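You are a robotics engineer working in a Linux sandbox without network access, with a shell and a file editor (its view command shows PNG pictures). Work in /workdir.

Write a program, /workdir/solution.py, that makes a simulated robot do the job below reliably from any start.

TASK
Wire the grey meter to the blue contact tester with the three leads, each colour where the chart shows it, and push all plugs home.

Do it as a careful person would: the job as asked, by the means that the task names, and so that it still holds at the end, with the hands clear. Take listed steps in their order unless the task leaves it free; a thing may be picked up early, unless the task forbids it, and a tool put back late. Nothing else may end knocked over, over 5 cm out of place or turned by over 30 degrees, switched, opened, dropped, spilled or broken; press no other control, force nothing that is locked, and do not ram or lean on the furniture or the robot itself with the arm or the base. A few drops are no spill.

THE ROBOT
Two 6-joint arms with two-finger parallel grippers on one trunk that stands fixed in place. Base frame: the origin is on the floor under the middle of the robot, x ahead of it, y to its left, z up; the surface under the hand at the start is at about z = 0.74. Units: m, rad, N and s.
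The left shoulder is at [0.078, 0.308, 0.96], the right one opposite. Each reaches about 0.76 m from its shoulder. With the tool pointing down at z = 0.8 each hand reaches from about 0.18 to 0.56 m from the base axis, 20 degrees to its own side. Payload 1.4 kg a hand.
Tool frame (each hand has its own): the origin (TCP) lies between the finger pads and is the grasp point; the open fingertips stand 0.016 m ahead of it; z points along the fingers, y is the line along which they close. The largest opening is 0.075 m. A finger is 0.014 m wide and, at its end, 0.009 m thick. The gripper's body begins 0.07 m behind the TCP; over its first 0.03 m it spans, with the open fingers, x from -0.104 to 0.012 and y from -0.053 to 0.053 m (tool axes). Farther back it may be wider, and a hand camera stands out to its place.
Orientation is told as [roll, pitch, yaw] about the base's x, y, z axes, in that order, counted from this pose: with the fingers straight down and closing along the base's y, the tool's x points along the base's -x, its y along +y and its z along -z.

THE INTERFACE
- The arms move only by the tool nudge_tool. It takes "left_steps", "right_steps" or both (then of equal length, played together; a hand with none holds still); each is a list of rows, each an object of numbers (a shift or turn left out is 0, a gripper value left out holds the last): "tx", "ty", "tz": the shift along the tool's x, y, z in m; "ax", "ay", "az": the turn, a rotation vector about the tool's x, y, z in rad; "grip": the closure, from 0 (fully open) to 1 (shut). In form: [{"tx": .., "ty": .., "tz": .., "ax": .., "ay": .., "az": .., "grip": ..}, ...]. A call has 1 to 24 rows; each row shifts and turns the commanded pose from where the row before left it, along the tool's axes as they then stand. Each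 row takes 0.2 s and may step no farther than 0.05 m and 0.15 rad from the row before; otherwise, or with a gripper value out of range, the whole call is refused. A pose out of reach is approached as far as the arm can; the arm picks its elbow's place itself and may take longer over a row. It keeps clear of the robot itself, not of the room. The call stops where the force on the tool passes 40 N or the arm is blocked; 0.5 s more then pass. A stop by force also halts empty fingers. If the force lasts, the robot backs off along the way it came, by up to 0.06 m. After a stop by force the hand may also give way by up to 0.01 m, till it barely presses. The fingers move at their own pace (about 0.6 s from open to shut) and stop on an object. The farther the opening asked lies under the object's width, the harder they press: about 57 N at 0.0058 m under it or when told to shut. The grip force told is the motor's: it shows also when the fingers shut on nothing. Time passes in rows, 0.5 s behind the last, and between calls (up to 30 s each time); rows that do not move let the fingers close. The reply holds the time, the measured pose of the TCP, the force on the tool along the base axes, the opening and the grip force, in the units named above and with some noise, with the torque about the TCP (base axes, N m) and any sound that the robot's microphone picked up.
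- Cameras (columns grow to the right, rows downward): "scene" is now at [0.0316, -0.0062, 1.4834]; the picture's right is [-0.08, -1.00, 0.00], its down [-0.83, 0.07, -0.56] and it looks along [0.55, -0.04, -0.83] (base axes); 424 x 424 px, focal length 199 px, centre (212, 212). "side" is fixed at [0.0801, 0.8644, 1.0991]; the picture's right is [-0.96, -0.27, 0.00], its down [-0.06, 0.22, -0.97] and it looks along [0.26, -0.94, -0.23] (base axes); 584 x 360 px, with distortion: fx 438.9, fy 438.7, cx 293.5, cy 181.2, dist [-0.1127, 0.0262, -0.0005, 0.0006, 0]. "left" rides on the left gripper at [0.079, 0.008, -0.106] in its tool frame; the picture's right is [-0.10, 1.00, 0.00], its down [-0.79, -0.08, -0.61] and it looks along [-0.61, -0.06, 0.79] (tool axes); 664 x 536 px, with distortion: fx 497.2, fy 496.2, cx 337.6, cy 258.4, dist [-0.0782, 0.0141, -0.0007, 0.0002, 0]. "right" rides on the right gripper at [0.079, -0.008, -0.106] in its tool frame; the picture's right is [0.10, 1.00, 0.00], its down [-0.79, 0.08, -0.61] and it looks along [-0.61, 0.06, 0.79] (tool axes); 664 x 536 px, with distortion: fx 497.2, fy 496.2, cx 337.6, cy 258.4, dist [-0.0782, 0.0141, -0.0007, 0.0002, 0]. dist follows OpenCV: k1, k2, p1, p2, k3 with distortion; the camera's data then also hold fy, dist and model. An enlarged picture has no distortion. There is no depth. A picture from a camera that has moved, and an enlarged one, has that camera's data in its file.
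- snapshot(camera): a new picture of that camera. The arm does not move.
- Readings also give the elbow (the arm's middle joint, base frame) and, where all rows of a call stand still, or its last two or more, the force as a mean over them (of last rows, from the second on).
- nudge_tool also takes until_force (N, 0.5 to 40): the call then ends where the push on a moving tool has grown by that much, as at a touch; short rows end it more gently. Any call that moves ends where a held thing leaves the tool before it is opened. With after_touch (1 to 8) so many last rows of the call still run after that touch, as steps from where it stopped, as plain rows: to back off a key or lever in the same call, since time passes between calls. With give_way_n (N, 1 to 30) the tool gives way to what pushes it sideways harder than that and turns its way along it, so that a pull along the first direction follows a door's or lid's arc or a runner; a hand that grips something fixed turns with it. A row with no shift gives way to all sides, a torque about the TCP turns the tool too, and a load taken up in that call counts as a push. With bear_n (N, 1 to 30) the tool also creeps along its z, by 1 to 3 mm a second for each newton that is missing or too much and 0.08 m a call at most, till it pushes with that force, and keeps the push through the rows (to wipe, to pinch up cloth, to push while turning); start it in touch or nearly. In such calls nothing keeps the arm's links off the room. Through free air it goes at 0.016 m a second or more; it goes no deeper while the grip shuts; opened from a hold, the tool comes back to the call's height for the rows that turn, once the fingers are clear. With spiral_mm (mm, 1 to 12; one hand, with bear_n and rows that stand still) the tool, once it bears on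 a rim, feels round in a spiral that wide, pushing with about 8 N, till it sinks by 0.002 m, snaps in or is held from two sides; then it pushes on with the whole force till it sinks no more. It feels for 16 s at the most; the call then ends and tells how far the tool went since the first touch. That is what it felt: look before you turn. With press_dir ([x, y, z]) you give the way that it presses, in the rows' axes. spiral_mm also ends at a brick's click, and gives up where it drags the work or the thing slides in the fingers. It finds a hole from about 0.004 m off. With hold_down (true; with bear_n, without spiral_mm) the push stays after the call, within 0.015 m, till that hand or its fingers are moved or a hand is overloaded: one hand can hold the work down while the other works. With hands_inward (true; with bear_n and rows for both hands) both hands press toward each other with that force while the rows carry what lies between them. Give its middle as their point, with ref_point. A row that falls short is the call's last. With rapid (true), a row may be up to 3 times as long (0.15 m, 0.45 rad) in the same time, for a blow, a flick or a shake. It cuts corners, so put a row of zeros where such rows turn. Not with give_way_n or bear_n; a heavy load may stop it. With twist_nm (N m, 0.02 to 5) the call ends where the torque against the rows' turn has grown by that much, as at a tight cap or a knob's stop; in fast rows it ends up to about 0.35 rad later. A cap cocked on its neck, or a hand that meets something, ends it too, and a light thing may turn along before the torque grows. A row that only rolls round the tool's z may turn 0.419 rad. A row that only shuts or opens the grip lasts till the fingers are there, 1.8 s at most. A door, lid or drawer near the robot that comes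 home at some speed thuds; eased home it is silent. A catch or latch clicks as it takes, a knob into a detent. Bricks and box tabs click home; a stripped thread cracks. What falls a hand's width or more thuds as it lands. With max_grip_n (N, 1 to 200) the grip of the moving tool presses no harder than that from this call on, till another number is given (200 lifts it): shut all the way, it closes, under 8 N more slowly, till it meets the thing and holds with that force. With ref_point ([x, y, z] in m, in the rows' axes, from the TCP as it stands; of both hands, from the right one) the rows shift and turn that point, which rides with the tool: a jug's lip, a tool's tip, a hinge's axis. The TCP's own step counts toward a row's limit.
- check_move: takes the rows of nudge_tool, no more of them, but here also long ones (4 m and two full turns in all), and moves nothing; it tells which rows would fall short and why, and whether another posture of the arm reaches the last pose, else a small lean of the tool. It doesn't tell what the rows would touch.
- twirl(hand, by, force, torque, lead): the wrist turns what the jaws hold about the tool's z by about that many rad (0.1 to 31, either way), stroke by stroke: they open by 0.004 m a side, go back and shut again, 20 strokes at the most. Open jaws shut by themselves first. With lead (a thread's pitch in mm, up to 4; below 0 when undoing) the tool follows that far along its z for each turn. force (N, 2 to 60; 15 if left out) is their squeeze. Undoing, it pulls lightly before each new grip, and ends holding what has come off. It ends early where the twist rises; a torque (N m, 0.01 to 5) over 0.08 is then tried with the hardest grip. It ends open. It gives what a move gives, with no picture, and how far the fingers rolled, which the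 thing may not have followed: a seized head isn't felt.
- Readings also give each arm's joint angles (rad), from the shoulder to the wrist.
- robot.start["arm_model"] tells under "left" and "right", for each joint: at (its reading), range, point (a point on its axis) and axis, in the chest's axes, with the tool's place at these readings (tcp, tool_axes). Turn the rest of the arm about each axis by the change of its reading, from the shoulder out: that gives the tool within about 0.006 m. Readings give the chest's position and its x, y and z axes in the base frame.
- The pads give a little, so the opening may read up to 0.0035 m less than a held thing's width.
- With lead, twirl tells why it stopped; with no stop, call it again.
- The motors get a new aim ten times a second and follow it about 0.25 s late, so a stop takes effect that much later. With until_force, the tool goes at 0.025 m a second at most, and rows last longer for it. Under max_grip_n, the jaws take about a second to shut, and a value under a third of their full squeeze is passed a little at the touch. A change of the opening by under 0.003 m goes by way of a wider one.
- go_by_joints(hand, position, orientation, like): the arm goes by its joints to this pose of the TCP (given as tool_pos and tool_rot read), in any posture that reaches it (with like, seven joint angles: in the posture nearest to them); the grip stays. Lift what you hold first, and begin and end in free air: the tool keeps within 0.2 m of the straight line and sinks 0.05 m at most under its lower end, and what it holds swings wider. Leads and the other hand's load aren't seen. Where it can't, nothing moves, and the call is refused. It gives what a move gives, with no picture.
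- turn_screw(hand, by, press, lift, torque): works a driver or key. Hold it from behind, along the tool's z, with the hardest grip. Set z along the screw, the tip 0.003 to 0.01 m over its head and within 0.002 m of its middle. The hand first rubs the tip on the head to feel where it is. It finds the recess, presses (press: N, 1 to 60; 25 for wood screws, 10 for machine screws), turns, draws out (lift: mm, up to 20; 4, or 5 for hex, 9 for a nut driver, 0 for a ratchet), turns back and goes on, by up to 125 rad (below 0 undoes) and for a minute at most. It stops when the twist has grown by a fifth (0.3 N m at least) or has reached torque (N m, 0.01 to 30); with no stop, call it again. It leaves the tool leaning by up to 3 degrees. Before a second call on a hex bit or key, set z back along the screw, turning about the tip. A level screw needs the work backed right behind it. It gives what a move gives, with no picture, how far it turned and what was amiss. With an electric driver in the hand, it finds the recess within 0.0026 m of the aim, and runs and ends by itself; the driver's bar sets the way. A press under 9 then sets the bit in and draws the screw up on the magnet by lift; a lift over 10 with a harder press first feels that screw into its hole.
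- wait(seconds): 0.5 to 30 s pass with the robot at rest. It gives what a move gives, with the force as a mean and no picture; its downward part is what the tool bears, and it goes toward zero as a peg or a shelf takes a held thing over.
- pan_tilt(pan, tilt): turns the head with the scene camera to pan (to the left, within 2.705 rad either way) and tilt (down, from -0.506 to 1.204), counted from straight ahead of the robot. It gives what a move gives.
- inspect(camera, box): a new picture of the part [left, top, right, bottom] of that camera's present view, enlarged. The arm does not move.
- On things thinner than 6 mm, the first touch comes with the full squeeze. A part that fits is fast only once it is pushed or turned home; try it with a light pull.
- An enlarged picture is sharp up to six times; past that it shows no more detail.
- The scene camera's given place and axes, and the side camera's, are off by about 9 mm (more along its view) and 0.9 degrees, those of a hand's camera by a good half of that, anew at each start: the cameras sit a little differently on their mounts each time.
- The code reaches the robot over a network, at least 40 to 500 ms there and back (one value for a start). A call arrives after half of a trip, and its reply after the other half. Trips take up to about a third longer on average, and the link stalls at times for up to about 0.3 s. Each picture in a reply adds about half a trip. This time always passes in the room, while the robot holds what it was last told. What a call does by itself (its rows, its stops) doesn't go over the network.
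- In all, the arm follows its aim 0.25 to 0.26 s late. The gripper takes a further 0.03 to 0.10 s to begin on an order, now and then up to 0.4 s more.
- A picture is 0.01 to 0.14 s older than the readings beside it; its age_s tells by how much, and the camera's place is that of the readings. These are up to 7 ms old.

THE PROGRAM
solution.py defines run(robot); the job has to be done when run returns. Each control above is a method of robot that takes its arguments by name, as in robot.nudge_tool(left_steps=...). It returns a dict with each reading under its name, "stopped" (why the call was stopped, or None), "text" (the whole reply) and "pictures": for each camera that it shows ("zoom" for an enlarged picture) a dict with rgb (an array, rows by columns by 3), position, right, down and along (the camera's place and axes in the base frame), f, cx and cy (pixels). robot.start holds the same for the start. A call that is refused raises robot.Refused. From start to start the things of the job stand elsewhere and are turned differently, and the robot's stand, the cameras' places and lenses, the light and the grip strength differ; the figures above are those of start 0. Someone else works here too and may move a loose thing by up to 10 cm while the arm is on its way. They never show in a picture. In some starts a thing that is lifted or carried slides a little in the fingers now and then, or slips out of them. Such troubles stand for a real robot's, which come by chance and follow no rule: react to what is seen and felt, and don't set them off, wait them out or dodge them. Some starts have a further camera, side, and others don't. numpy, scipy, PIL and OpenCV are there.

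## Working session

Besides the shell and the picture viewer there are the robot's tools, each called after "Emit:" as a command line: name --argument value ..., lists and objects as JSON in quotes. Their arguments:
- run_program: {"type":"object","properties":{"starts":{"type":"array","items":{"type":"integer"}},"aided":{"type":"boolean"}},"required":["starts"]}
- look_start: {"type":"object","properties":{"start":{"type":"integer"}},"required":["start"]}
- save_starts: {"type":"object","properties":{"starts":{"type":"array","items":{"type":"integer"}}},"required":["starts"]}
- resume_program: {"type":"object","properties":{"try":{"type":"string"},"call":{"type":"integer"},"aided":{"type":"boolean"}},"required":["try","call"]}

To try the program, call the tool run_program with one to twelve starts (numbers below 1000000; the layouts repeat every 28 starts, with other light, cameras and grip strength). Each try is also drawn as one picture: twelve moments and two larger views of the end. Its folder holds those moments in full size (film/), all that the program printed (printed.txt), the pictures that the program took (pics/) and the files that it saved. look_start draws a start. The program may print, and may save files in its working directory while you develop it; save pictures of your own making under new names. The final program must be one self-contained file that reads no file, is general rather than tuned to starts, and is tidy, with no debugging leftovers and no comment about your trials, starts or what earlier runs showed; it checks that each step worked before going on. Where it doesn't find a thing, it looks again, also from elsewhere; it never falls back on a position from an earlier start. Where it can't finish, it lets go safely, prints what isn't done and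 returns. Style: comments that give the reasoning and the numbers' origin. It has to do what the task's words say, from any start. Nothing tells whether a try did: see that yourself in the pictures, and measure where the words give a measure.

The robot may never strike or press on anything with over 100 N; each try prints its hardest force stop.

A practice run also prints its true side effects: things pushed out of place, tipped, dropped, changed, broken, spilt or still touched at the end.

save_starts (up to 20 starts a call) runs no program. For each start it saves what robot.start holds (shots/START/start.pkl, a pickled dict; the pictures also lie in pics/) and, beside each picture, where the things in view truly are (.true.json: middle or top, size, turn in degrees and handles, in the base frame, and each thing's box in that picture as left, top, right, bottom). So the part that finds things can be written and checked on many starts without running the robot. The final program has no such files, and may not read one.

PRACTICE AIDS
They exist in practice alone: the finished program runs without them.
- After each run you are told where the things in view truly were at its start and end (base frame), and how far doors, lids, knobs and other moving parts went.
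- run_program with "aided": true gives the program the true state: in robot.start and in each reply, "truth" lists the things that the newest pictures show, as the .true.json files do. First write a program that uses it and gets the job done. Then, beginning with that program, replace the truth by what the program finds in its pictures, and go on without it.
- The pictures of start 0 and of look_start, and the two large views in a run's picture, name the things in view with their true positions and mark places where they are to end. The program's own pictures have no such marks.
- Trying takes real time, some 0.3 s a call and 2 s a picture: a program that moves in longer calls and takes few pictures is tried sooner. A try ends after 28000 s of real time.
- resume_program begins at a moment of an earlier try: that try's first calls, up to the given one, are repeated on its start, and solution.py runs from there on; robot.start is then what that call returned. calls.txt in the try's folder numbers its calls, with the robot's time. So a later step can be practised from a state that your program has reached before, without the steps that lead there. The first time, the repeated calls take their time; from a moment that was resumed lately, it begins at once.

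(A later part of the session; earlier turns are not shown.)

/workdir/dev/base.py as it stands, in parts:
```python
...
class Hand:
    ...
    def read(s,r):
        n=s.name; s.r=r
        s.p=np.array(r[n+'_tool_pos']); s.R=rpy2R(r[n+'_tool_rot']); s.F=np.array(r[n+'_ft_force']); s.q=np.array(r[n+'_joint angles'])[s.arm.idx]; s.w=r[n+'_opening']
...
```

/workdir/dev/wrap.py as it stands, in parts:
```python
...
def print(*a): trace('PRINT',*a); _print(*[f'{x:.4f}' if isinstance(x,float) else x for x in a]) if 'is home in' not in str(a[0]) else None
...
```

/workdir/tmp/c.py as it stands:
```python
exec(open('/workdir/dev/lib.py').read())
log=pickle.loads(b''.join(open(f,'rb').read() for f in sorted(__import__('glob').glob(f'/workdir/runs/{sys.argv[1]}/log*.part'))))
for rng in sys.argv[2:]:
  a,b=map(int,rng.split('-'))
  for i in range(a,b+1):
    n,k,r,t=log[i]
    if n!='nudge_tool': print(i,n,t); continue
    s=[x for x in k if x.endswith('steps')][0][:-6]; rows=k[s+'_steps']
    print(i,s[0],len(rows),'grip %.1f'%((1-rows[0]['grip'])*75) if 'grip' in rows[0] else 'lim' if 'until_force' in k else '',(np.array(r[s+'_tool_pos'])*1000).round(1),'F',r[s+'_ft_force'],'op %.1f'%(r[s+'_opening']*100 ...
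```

```bash
cd /workdir && ls runs | tail -15 && python tmp/c.py 028_start204 358-382
```

```text
027_start244
027_start272
027_start300
028_start197
028_start204
028_start207
028_start209
028_start212
028_start213
028_start214
028_start217
028_start218
028_start219
028_start220
028_start328
358 l 1  [308.1 424.  810. ] F [-3.6, -4.4, 0.3] op 11.8 56.0  
359 snapshot see_socket
360 l 1  [308.  424.  809.9] F [0.6, -0.3, -4.3] op 11.8 56.1  
361 snapshot see_socket
362 l 1  [308.  424.2 808.2] F [-5.6, -5.9, 6.0] op 11.4 56.3  
363 snapshot see_socket
364 l 2  [308.3 424.5 807.8] F [-6.1, -8.4, 4.4] op 11.8 56.0  
365 l 2  [308.9 425.1 807.5] F [-5.8, -8.6, 0.3] op 11.8 56.0  
366 l 1  [309.  425.3 807.3] F [-8.0, -9.0, 3.8] op 11.8 56.2  
367 l 2  [309.4 425.4 807.5] F [-7.9, -11.1, 2.2] op 11.8 56.2  
368 l 2  [309.6 425.3 807.7] F [-7.9, -9.2, 3.5] op 11.8 56.9  
369 l 2  [310.  425.8 807.2] F [-11.4, -13.0, 3.6] op 11.8 55.8  
370 l 2  [310.5 425.7 807. ] F [-12.2, -11.9, 4.7] op 11.8 55.2  
371 l 2  [310.6 426.6 807.5] F [-12.1, -14.5, 2.0] op 11.8 55.5  
372 l 14  [307.6 424.4 808.4] F [1.5, -0.4, -1.6] op 11.8 55.8  
373 inspect check_held
374 snapshot see_socket
375 l 2 lim [308.3 423.  813. ] F [-1.6, -1.1, 3.0] op 12.0 55.7 stopped in row 2 (left hand): the force on the tool changed by as much 
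376 l 5 lim [307.6 423.5 812.7] F [-2.3, -0.4, 0.4] op 12.0 56.3 stopped in row 2 (left hand): the force on the tool changed by as much 
377 l 6 lim [307.8 422.8 812.7] F [-0.6, -1.0, 1.3] op 11.9 56.0 stopped in row 3 (left hand): the force on the tool changed by as much 
378 l 1 grip 22.0 [309.3 420.5 811.9] F [0.1, 0.3, 0.2] op 21.5 0.0  
379 l 5  [303.  411.1 856. ] F [-0.2, 0.2, -1.4] op 21.5 0.1  
380 l 2  [305.6 411.6 897.7] F [0.2, 0.4, -1.2] op 21.5 0.1  
381 l 20  [ 301.9  259.2 1463.2] F [-0.2, 0.4, -3.2] op 21.5 0.0  
382 l 1  [ 301.8  260.3 1463.1] F [-0.2, -0.2, 2.5] op 21.5 0.0  
```

```bash
cd /workdir && wc -l solution.py && sed -n 1,420p solution.py
```

```text
2141 solution.py
"""Wire the meter to the contact tester as the chart shows it.

The head reads the chart and finds the boxes and the plugs. Each hand then studies a box's face from close by,
which corrects its motors' readings: these are off by some millimetres and degrees, and a socket takes a pin from
only 1.5 mm off. The plugs go in one at a time. A hand takes a plug by its flats, measures in a picture how it sits
in the fingers and where the socket is, and pushes with a growing force until the plug is heard to snap home, or is
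seen at the face and yields no more. A plug that the head misses is sought with the hands' cameras. One that cannot
be taken so is first laid somewhere else, or drawn into the open by its lead. Before each step and at the end the
head checks all sockets, so whatever went wrong or was moved is taken up again.

Lengths are in m and angles in rad, unless they are marked otherwise. Poses are 4 x 4 matrices in the base frame.
"""
import collections
import contextlib
import itertools

import cv2
import numpy as np
from numpy.lib.stride_tricks import sliding_window_view
from scipy.ndimage import gaussian_filter1d, map_coordinates, maximum_filter1d
from scipy.optimize import least_squares
from scipy.spatial import ConvexHull
from scipy.spatial.transform import Rotation

MM = 0.001
DEG = np.pi / 180
UP = np.array([0.0, 0.0, 1.0])
TABLE = 0.74                          # height of the work surface, from the robot's description
TABLE_WIDTH = 0.78                    # measured in pictures

COLOURS = ("red", "yellow", "black")

# The boxes' make, measured in pictures. A box's frame lies in the middle of its row of sockets:
# x into the box, y to the left, z up.
PITCH = 44 * MM
SOCKET_Y = np.array([1.5, 0.5, -0.5, -1.5]) * PITCH       # left to right, as on the chart
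SOCKET_Z = TABLE + 47 * MM
RING = 8.4 * MM                       # radius of the dark disc round each hole
BOX_HALF_WIDTH, BOX_DEPTH = 100 * MM, 130 * MM
BOX_TOP = {"meter": 70 * MM, "tester": 33 * MM}           # above the sockets
PLATE = ((-0.08, 0.164), (-0.433, 0.433), (0.805, 0.856))  # the robot's own stand, base frame

# The plugs' make. A plug's frame lies on its axis at the front of its body, x along the pin.
FLAT = 6.7 * MM                       # half the width of the eight-sided body
BODY, BEVEL, TAIL, PIN = 29 * MM, 1.9 * MM, 10.1 * MM, 14.2 * MM
BEVEL_FLAT, TAIL_RADII, CABLE = 5.55 * MM, (4.35 * MM, 2.95 * MM), 2.1 * MM


# ---------------------------------------------------------------- poses (4 x 4 matrices)

def turn(vector):
    return cv2.Rodrigues(np.asarray(vector, float))[0]


def turn_of(matrix):
    return Rotation.from_matrix(matrix).as_rotvec()


def pose(rotation=np.eye(3), place=(0, 0, 0)):
    result = np.eye(4)
    result[:3, :3], result[:3, 3] = rotation, place
    return result


def shift(x=0.0, y=0.0, z=0.0):
    return pose(place=(x, y, z))


def twist(six):
    """The pose of a rotation vector followed by a shift."""
    return pose(turn(six[:3]), six[3:6])


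def inverse(frame):
    return pose(frame[:3, :3].T, -frame[:3, :3].T @ frame[:3, 3])


def apply(frame, points):
    return np.asarray(points, float) @ frame[:3, :3].T + frame[:3, 3]


def level(place, heading):
    return pose(turn(UP * heading), place)


def bearing_of(vector):
    return np.arctan2(vector[1], vector[0])


def heading_of(frame):
    return bearing_of(frame[:, 0])


def distance(a, b):
    return np.linalg.norm(a[:3, 3] - b[:3, 3])


def cuboid(*spans):
    """All triples of these values: the corners of a box, if they are its three (low, high) spans."""
    return np.array(list(itertools.product(*spans)), float)


def unit(vectors):
    return vectors / (np.linalg.norm(vectors, axis=-1, keepdims=True) + 1e-12)


def leaning(lean):
    """The tool's axes with the fingers pointing down and, by lean, toward +x."""
    return turn([0, -lean, 0]) @ np.diag([-1.0, 1.0, -1.0])


# ---------------------------------------------------------------- pictures

class View:
    """A picture with its lens and the best known pose of its camera."""

    def __init__(self, picture, frame=None):
        self.rgb = picture["rgb"].astype(np.float32)
        self.size = np.array(self.rgb.shape[1::-1])
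        self.focal = np.array([picture["f"], picture.get("fy", picture["f"])])
        self.centre = np.array([picture["cx"], picture["cy"]]) - 0.5      # pixel middles are whole
        self.dist = np.array(picture.get("dist", np.zeros(5)), float)
        axes = np.array([picture["right"], picture["down"], picture["along"]]).T
        told = pose(Rotation.from_matrix(axes).as_matrix(), picture["position"])
        self.frame = told if frame is None else frame

    def pixels(self, points):
        local = apply(inverse(self.frame), points)
        depth = np.maximum(local[..., 2], 1e-3)
        x, y = local[..., 0] / depth, local[..., 1] / depth
        k1, k2, p1, p2, _ = self.dist
        r2 = np.minimum(x * x + y * y, 2.0)       # the lens model does not hold far outside
        radial = 1 + k1 * r2 + k2 * r2 * r2
        bent = np.stack([x * radial + 2 * p1 * x * y + p2 * (r2 + 2 * x * x),
                         y * radial + 2 * p2 * x * y + p1 * (r2 + 2 * y * y)], -1)
        return bent * self.focal + self.centre

    def rays(self, pixels):
        """Directions through the pixels, scaled to a depth of 1."""
        flat = (np.asarray(pixels, float) - self.centre) / self.focal
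        flat = cv2.undistortPoints(flat.reshape(-1, 1, 2), np.eye(3), self.dist).reshape(flat.shape)
        return np.concatenate([flat, np.ones_like(flat[..., :1])], -1) @ self.frame[:3, :3].T

    def on_plane(self, pixels, point, normal):
        rays, eye = self.rays(pixels), self.frame[:3, 3]
        return eye + rays * ((point - eye) @ normal / (rays @ normal))[..., None]

    def inside(self, pixels, border=0):
        return np.all((pixels >= border) & (pixels <= self.size - 1 - border), -1)

    def flatten(self, points, image=None):
        """The picture resampled on a grid of points, and which of these it shows."""
        pixels = self.pixels(points).astype(np.float32)
        flat = cv2.remap(self.rgb if image is None else image, pixels[..., 0], pixels[..., 1],
                         cv2.INTER_LINEAR, borderMode=cv2.BORDER_REPLICATE)
        return flat, self.inside(pixels)

    def box_round(self, points):
        """The box [left, top, right, bottom] to enlarge so that it shows these points."""
        pixels = self.pixels(points).reshape(-1, 2)
        share = np.clip((np.ptp(pixels, axis=0) / self.size).max(), 1 / 6, 1)     # sharp up to 6x
        span = self.size * share
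        corner = np.clip((pixels.min(0) + pixels.max(0) - span) / 2, 0, self.size - span)
        return [int(round(value)) for value in (*corner, *(corner + span))]


def sample(image, pixels):
    where = [pixels[..., 1], pixels[..., 0]]
    if image.ndim == 2:
        return map_coordinates(image, where, order=1, mode="nearest")
    return np.stack([sample(image[..., i], pixels) for i in range(image.shape[2])], -1)


def grid(frame, axis_a, values_a, axis_b, values_b):
    """Points of a plane of the frame: rows run along axis_a, columns along axis_b."""
    local = np.zeros((len(values_a), len(values_b), 3))
    local[..., axis_a], local[..., axis_b] = np.meshgrid(values_a, values_b, indexing="ij")
    return apply(frame, local)


def mean_under(image, mask):
    return cv2.filter2D(image, -1, (mask / mask.sum()).astype(np.float32),
                        borderType=cv2.BORDER_REPLICATE)


def peaks(score, least, spacing, most):
    """(row, column, value) of the highest points of a score picture, best first."""
    score, found = score.astype(np.float32), []
    while len(found) < most and score.max() > least:
        row, column = np.unravel_index(score.argmax(), score.shape)
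        found.append((row, column, float(score[row, column])))
        cv2.circle(score, (int(column), int(row)), int(spacing), float(least) - 1, -1)
    return found


def summit(profiles):
    """Where each profile (last axis) is highest, to a fraction of a step, and how high."""
    top = np.clip(profiles.argmax(-1), 1, profiles.shape[-1] - 2)[..., None]
    a, b, c = (np.take_along_axis(profiles, top + i, -1)[..., 0] for i in (-1, 0, 1))
    return top[..., 0] + np.clip(0.5 * (a - c) / np.minimum(a - 2 * b + c, -1e-9), -1, 1), b


def disc(width):
    return cv2.getStructuringElement(cv2.MORPH_ELLIPSE, (width, width))


def ramp(value, low, high):
    return np.clip((value - low) / (high - low), 0, 1).astype(np.float32)


def colour_match(rgb, table, colour, faint=False):
    """0 to 1: how much each pixel has a lead's colour. Log ratios to the table in the same picture take out
    light and colour cast. Red and yellow leads reach 1.1 and more, well over brass and the tan wall. Black
    plastic may shine as light as a shadow, but is 0.25 bluer than the tan table; the blue paint is 1 bluer.
    With faint, a plug's side faces count too, which mirror the table and keep little of their own hue."""
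    red, green, blue = np.moveaxis(np.log((rgb + 8) / (table + 8)), -1, 0)
    gain = 1.7 if faint else 1
    if colour == "red":
        return ramp(gain * (red - np.maximum(green, blue)), 0.25, 0.65)
    if colour == "yellow":
        return ramp(gain * (np.minimum(red, green) - blue), 0.35, 0.85)
    bluish = ramp(-blue, 0.15, 0.4) * ramp(blue - red, 0.03, 0.14) * ramp(blue - red, 0.7, 0.5)
    return np.maximum(bluish, faint * ramp(-np.maximum(red, blue), 0.35, 0.7))


# ---------------------------------------------------------------- seeing the boxes

def socket_rows(view, middle, reach):
    """(score, frame) of every row of four dark discs at the sockets' height, best first."""
    span = np.arange(-reach, reach, MM)
    points = grid(shift(middle[0], middle[1], SOCKET_Z), 0, span, 1, span)
    flat, shown = view.flatten(points)
    light = np.log(flat.max(2) + 10)
    # On this level plane an upright disc is drawn out along the line of sight by 1 / slope.
    sight = np.r_[middle[:2], SOCKET_Z] - view.frame[:3, 3]
    slope, along = -sight[2] / np.linalg.norm(sight[:2]), unit(sight[:2])
    x, y = np.mgrid[-30:31, -30:31]
    a, b = (x * along[0] + y * along[1]) * slope, y * along[0] - x * along[1]
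    radius, sector = np.hypot(a, b), np.floor(np.arctan2(a, b) / (np.pi / 3)) % 6
    # A disc (8.4 mm) is darker than the face in every direction, which a letter or a lead is not.
    around = np.min([mean_under(light, (radius > 10.5) & (radius < 13) & (sector == i))
                     for i in range(6)], axis=0)
    within = np.max([mean_under(light, (radius > 3) & (radius < 7) & (sector // 2 == i))
                     for i in range(3)], axis=0)
    found = peaks((around - within) * shown, 0.2, 15, 40)
    spots = np.array([points[row, column] for row, column, _ in found]).reshape(-1, 3)
    rows = []
    for i, j in itertools.combinations(range(len(spots)), 2):
        # A hand camera that is not yet levelled misjudges the pitch by up to a fifth.
        if 0.8 < np.linalg.norm(spots[i] - spots[j]) / (3 * PITCH) < 1.25:
            gaps = np.linalg.norm(np.linspace(spots[i], spots[j], 4)[:, None] - spots, axis=2)
            if gaps.min(1).max() < 4 * MM:
                four = gaps.argmin(1)
                centre, inward = spots[four].mean(0), unit(np.cross(spots[i] - spots[j], UP))
                if inward @ (centre - view.frame[:3, 3]) < 0:
                    inward, four = -inward, four[::-1]
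                frame = level(centre, bearing_of(inward))
                rows.append((min(found[k][2] for k in four), frame, view.pixels(spots[four])))
    return sorted(rows, key=lambda row: -row[0])


def face_name(view, frame):
    """Which box a face belongs to, by the colour between its sockets."""
    between = apply(frame, [[0, y, z] for y in (-PITCH, 0, PITCH) for z in (-8 * MM, 0)])
    red, _, blue = np.median(sample(view.rgb, view.pixels(between)), axis=0)
    return "tester" if blue > 1.8 * red else "meter"      # about 3 for the blue, 1.1 for the grey


def fit_frame(view, frame, model, pixels, scale, slack):
    """The frame that puts the model's points on these pixels. Points off by much more than scale
    count little; slack (rad, m) is how far the given frame is trusted."""
    def misses(six):
        off = (view.pixels(apply(frame @ twist(six), model)) - pixels) / scale
        soft = off / (1 + (off ** 2).sum(1, keepdims=True)) ** 0.4
        return np.r_[soft.ravel(), six / np.repeat(slack, 3)]
    return frame @ twist(least_squares(misses, np.zeros(6), x_scale=np.repeat(slack, 3)).x)


def fit_rings(view, frame, pixels):
    """A face's full pose from the outlines of its four discs, or None if they do not fit."""
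    centres = np.c_[np.zeros(4), SOCKET_Y, np.zeros(4)]
    frame = fit_frame(view, frame, centres, pixels, 3.0, (0.1, 0.05))
    angles = np.linspace(0, 2 * np.pi, 48, endpoint=False)
    spokes = np.c_[0 * angles, np.cos(angles), np.sin(angles)]
    for reach in (2.5 * MM, 1.5 * MM, 1.2 * MM):
        radii = RING + np.linspace(-reach, reach, 41)
        lines = centres[:, None, None] + spokes[None, :, None] * radii[None, None, :, None]
        # Blue is the channel in which both faces are lighter than the discs.
        profiles = sample(view.rgb[..., 2], view.pixels(apply(frame, lines)))
        edge, _ = summit(gaussian_filter1d(profiles, 3, order=1))
        rim = centres[:, None] + spokes * np.interp(edge, np.arange(41), radii)[..., None]
        seen = view.pixels(apply(frame, rim))

        def misses(x):                # blur moves the outline alike all round: x[6] takes that up
            face = frame @ twist(x)
            local = apply(inverse(face), view.on_plane(seen, face[:3, 3], face[:3, 0]))
            return (np.linalg.norm(local - centres[:, None], axis=2) - RING - x[6]).ravel() / (0.1 * MM)
        fit = least_squares(misses, np.zeros(7), loss="cauchy", x_scale=[0.01] * 3 + [MM] * 4)
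        frame = frame @ twist(fit.x)
    return frame if np.abs(fit.fun).reshape(4, -1).mean(1).max() < 2.5 else None


class Face:
    """A box's front as first seen, cut into patches. Once plugs and fingers hide the discs, the
    lettering still tells where the face is."""

    STEP = MM / 3
    HALF = 18                         # a patch is 12 mm wide: about one letter

    def __init__(self, view, frame):
        self.heights = np.arange(32 * MM, -42 * MM, -self.STEP)
        self.widths = np.arange(95 * MM, -95 * MM, -self.STEP)
        flat, shown = view.flatten(grid(frame, 2, self.heights, 1, self.widths))
        self.image = cv2.GaussianBlur(flat.mean(2), (0, 0), 1.0)
        size = 2 * self.HALF + 1
        whole = cv2.erode(shown.astype(np.uint8), np.ones((size, size)), borderValue=0)
        detail = cv2.cornerMinEigenVal(self.image, size - 10) * whole
        self.spots = [spot[:2] for spot in peaks(detail, 0.12 * detail.max(), 16, 90)]

    def matches(self, view, frame, reach):
        """The patches that show again within reach of where the frame puts them."""
        pad, half = int(reach / self.STEP), self.HALF
        heights = self.heights[0] - self.STEP * np.arange(-pad, len(self.heights) + pad)
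        widths = self.widths[0] - self.STEP * np.arange(-pad, len(self.widths) + pad)
        flat, shown = view.flatten(grid(frame, 2, heights, 1, widths))
        image = cv2.GaussianBlur(flat.mean(2), (0, 0), 1.0)
        model, seen = [], []
        for row, column in self.spots:
            patch = self.image[row - half:row + half + 1, column - half:column + half + 1]
            window = image[row - half:row + half + 2 * pad + 1, column - half:column + half + 2 * pad + 1]
            score = cv2.matchTemplate(window, patch, cv2.TM_CCOEFF_NORMED)
            i, j = np.unravel_index(score.argmax(), score.shape)
            whole = shown[row + i - half:row + i + half + 1, column + j - half:column + j + half + 1].all()
            if score[i, j] > 0.8 and whole and 0 < min(i, j) and max(i, j) < 2 * pad:
                model.append([0, self.widths[column], self.heights[row]])
                seen.append([0, self.widths[column] - self.STEP * (summit(score[i])[0] - pad),
                             self.heights[row] - self.STEP * (summit(score[:, j])[0] - pad)])
        return np.reshape(model, (-1, 3)), np.reshape(seen, (-1, 3))

    def track(self, view, frame, reach):
        """The face's pose, if it lies within reach of this frame; else None."""
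        pixel = np.linalg.norm(frame[:3, 3] - view.frame[:3, 3]) / view.focal[0]
        for reach, scale in ((reach, 1.5 * MM), (3 * MM, 0.4 * MM), (1.5 * MM, 0.15 * MM)):
            model, seen = self.matches(view, frame, reach)
            if len(model) < 8:
                return None
            pixels = view.pixels(apply(frame, seen))
            # Discs and letters repeat, so start from the shift that most patches agree on.
            moves = seen - model
            agree = np.linalg.norm(moves[:, None] - moves, axis=2) < 4 * MM
            frame = frame @ shift(*np.median(moves[agree[agree.sum(1).argmax()]], axis=0))
            frame = fit_frame(view, frame, model, pixels, scale / pixel, (3 * DEG, 20 * MM))
        good = np.linalg.norm(view.pixels(apply(frame, model)) - pixels, axis=1) * pixel < 0.35 * MM
        # A pose needs points that are spread both ways over the face.
        if good.sum() < 8 or np.any(np.ptp(model[good, 1:], axis=0) < (40 * MM, 15 * MM)):
            return None
        return frame

    def search(self, view, frame):
        """The face's rough pose after its box was shifted by up to 0.12 m and turned by up to 25 degrees
        from this frame; None if the picture does not show it."""
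        def details(image):           # light and shade over more than a letter's width do not count
            return np.clip(image - cv2.GaussianBlur(image, (0, 0), 4), -25, 25)
        pattern = details(cv2.resize(self.image, None, fx=1 / 6, fy=1 / 6, interpolation=cv2.INTER_AREA))
        heights = self.heights[3] - 2 * MM * np.arange(-25, pattern.shape[0] + 25)
        widths = self.widths[3] - 2 * MM * np.arange(-65, pattern.shape[1] + 65)
        pixels = 2 * MM * view.focal[0] / distance(frame, view.frame)
        grey, best = cv2.GaussianBlur(view.rgb.mean(2), (0, 0), 0.4 * pixels), (0.35, None)
        for depth, heading in itertools.product(np.arange(-120, 121, 20) * MM, np.arange(-24, 25, 6) * DEG):
            plane = frame @ level([depth, 0, 0], heading)
            flat = details(view.flatten(grid(plane, 2, heights, 1, widths), grey)[0])
            _, score, _, (column, row) = cv2.minMaxLoc(cv2.matchTemplate(flat, pattern, cv2.TM_CCOEFF_NORMED))
            if score > best[0]:
                best = score, plane @ shift(0, (65 - column) * 2 * MM, (25 - row) * 2 * MM)
        return best[1]


# ---------------------------------------------------------------- seeing the plugs

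def solid(rings, sides, longest=3 * MM):
    """Corners and edges of a convex prism with these (x, half width) rings. The edges are cut into pieces
    no longer than this, each given by its two ends and the outward normals of its two faces."""
    angles = (np.arange(sides) + 0.5) * 2 * np.pi / sides
    circle = np.c_[0 * angles, np.cos(angles), np.sin(angles)] / np.cos(np.pi / sides)
    corners = np.array([circle * half + [x, 0, 0] for x, half in rings])
    after = np.roll(corners, -1, axis=1)
    normals = unit(np.cross(corners[1:] - corners[:-1], after[:-1] - corners[:-1]))
    ends = np.tile([[[1.0, 0, 0]]], (1, sides, 1))
    faces = np.concatenate([ends, normals, -ends])
    round_edges = np.stack([corners, after, faces[:-1], faces[1:]], 2)
    long_edges = np.stack([corners[:-1], corners[1:], normals, np.roll(normals, 1, axis=1)], 2)
    pieces = []
    for start, end, *sides in np.concatenate([round_edges, long_edges]).reshape(-1, 4, 3):
        cuts = np.linspace(start, end, int(np.linalg.norm(end - start) / longest) + 2)
        pieces += [[a, b, *sides] for a, b in zip(cuts[:-1], cuts[1:])]
    return corners.reshape(-1, 3), np.array(pieces)


REAR = -BODY - BEVEL
BODY_RINGS = [(0, FLAT), (-BODY, FLAT), (REAR, BEVEL_FLAT)]
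BODY_CORNERS, BODY_EDGES = solid(BODY_RINGS, 8)
TAIL_CORNERS, TAIL_EDGES = solid([(REAR, TAIL_RADII[0]), (REAR - TAIL, TAIL_RADII[1])], 16)
LEAD_CORNERS, _ = solid([(REAR - TAIL, CABLE), (REAR - TAIL - 10 * MM, CABLE)], 8)
EDGES = np.concatenate([BODY_EDGES, TAIL_EDGES])
OF_BODY = np.arange(len(EDGES)) < len(BODY_EDGES)
FINE_EDGES = np.concatenate([solid(BODY_RINGS, 8, 1.5 * MM)[1], TAIL_EDGES])
ALONG = np.arange(-65, 15) * MM       # places along a plug, from its lead to the tip of its pin


def hull_mask(shape, *point_sets):
    mask = np.zeros(shape, np.uint8)
    for points in point_sets:
        cv2.fillConvexPoly(mask, cv2.convexHull(np.round(points * 8).astype(np.int32)), 1, shift=3)
    return mask


class Ground:
    """A picture thrown onto the level of a point, round that point, at 1 px per mm, rows along x. The boxes
    are left out with this slack, by which the camera's place may be off."""
```

```bash
cd /workdir && (python -m pyflakes solution.py 2>&1 || true); python - <<'E'
import ast,re
src=open('solution.py').read()
t=ast.parse(src)
names={}
for n in ast.walk(t):
    if isinstance(n,(ast.FunctionDef,ast.ClassDef)): names[n.name]=n.lineno
for n in t.body:
    if isinstance(n,ast.Assign):
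        for x in n.targets:
            for y in ast.walk(x):
                if isinstance(y,ast.Name): names[y.id]=n.lineno
    if isinstance(n,(ast.Import,ast.ImportFrom)):
        for a in n.names: names[(a.asname or a.name).split('.')[0]]=n.lineno
for k,v in names.items():
    if len(re.findall(r'\b'+re.escape(k)+r'\b',src))<2: print('unused',k,v)
# unused locals
for f in ast.walk(t):
    if isinstance(f,ast.FunctionDef):
        st={};ld=set()
        for y in ast.walk(f):
            if isinstance(y,ast.Name):
                if isinstance(y.ctx,ast.Store): st[y.id]=y.lineno
                else: ld.add(y.id)
        for k in st:
            if k not in ld and k!='_': print('local',f.name,k,st[k])
        for a in f.args.args:
            if a.arg not in ld and a.arg!='self': print('arg',f.name,a.arg)
E
grep -n -i -E 'open\(|pickle|import |print\(' solution.py
```

```text
python3.13: No module named pyflakes
local check_held fit 1806
13:import collections
14:import contextlib
15:import itertools
17:import cv2
18:import numpy as np
19:from numpy.lib.stride_tricks import sliding_window_view
20:from scipy.ndimage import gaussian_filter1d, map_coordinates, maximum_filter1d
21:from scipy.optimize import least_squares
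22:from scipy.spatial import ConvexHull
23:from scipy.spatial.transform import Rotation
1520:                print(f"Looking again: {trouble}.")
1542:                print(f"The {job.colour} plug is no longer in the {job.box}.")
2046:                print(f"The {job.colour} plug is home in the {job.box}'s socket {job.socket + 1}.")
2075:                    print(f"Laying the plug down did not work: {trouble}.")
2093:            print(f"Trying again: {trouble}.")
2122:            print("Not done: the boxes or the chart were not found, so nothing is wired.")
2132:                print(f"Looking again: {trouble}.")
2137:                print(f"Not done: the {job.colour} plug is not home in the {job.box}'s socket {job.socket + 1}.")
```

```bash
cd /workdir && sed -n 1785,1830p solution.py; grep -n "fit" src/60_job.py | head -20; grep -n contextlib solution.py
```

```text
        by_flats = HOLDING[0] < hand.opening < HOLDING[1]
        if not (by_flats or (abs(plan.skew) > 45 * DEG and HOLDING[0] < hand.opening)):
            raise Trouble(f"the fingers did not get the {job.colour} plug")
        hand.held = hand.taken = inverse(plan.grasp if by_flats else askew)
        self.taken_at = hand.read
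        for length in slide * np.array([1, 0.7, 0.4] if slide else []):
            goal = shift(*length * plug[:3, 0] + 2 * MM * UP) @ hand.pose
            room, gap, _ = self.room.margins(hand, [goal], hand.opening, hand.held)
            if room[0] > 0.03 and gap[0] > 6 * MM:
                hand.move(goal, step=10 * MM, limit=SNAG)
                self.taken_at = shift(z=-2 * MM) @ hand.read
                break
        hand.move(*above(hand.pose, 45), limit=SNAG)
        if plan.kind == "plug":
            self.check_held(hand, job.colour)

    def check_held(self, hand, colour):
        """Measure how the plug sits in the fingers; it may have slid or slipped out."""
        view = hand.look(around(hand.pose @ hand.held, 8 * MM))
        if hand.opening < HOLDING[0]:
            raise Trouble(f"the {colour} plug slipped out of the fingers")
        plug, fit = held_plug(view, hand.pose @ hand.held)
        if covered(view, plug, colour) > 0.25:          # mirroring makes up to 0.2, a lead 0.3 or more
            raise Caught(f"another lead lies between the fingers with the {colour} plug")
        # The picture tells the distance from the camera only to 2.5 mm. Unless the plug has slid, it sits at
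        # the pads as it was taken: to 2.5 mm lengthwise, and to 1 mm in height, since the table was felt.
        pads = apply(inverse(hand.taken), [0, 0, 10 * MM]) * [1, 0, 0]
        slides = np.linspace(-6, 6, 49)[:, None] * MM * unit(apply(plug, [REAR, 0, 0]) - view.frame[:3, 3])
        off = (apply(inverse(hand.pose @ hand.taken), apply(plug, pads) + slides) - pads) / [2.5 * MM, 2.5 * MM, MM]
        costs = ((slides / (2.5 * MM)) ** 2).sum(1) + 4 * np.log1p((off ** 2).sum(1) / 4)
        hand.held = inverse(hand.pose) @ shift(*slides[costs.argmin()]) @ plug

    def lay_down(self, hand, job):
        """Lay the held plug on a bare part of the table, from where it can be plugged in."""
        room, places = self.room, []
        lean = np.arctan2(hand.held[2, 0], abs(hand.held[0, 0]))
        for x, y, heading in cuboid((-0.05, -0.08, -0.11), np.arange(-0.3, 0.31, 0.03), range(-120, 121, 20)):
            spot = room.middle @ level([x, y, FLAT], heading * DEG)
            # At a lean of 45 degrees the camera clears the table by only 14 mm, which 6 degrees of play use up.
            target = spot @ pose(turn([0, max(lean - 38 * DEG, 0), 0])) @ inverse(hand.held)
            lowest = min(tip_height(target), apply(target @ hand.held, BODY_CORNERS)[:, 2].min())
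            cost = 20 * self.ground.litter(spot, (-50, 15), (-25, 25)) + abs(heading) / 60 \
                + 4 * distance(spot, hand.pose)
            places.append((cost, spot, above(shift(z=TABLE + 0.5 * MM - lowest) @ target, 35, 0), hand))
        target = self.best_place(job, places)
        if target is None:
176:                frame = fit_rings(view, frame, pixels) if face_name(view, frame) == name else None
513:        plug, fit = held_plug(view, hand.pose @ hand.held)
524:        trace("held", eul(inverse(hand.held))[[0, 1, 2, 4]], "slide", (costs.argmin() - 24) / 4, fit, covered(view, plug, colour))
810:        except Exception as trouble:      # a fit that breaks down on an odd picture is a trouble like any other
14:import contextlib
1064:        with contextlib.suppress(Caught):
1093:            with contextlib.suppress(Trouble):                        # the opening tells what came of it
1886:            with contextlib.suppress(Slipped):                # also said of a lead that only shifts in the fingers
2133:        with contextlib.suppress(Trouble):
```

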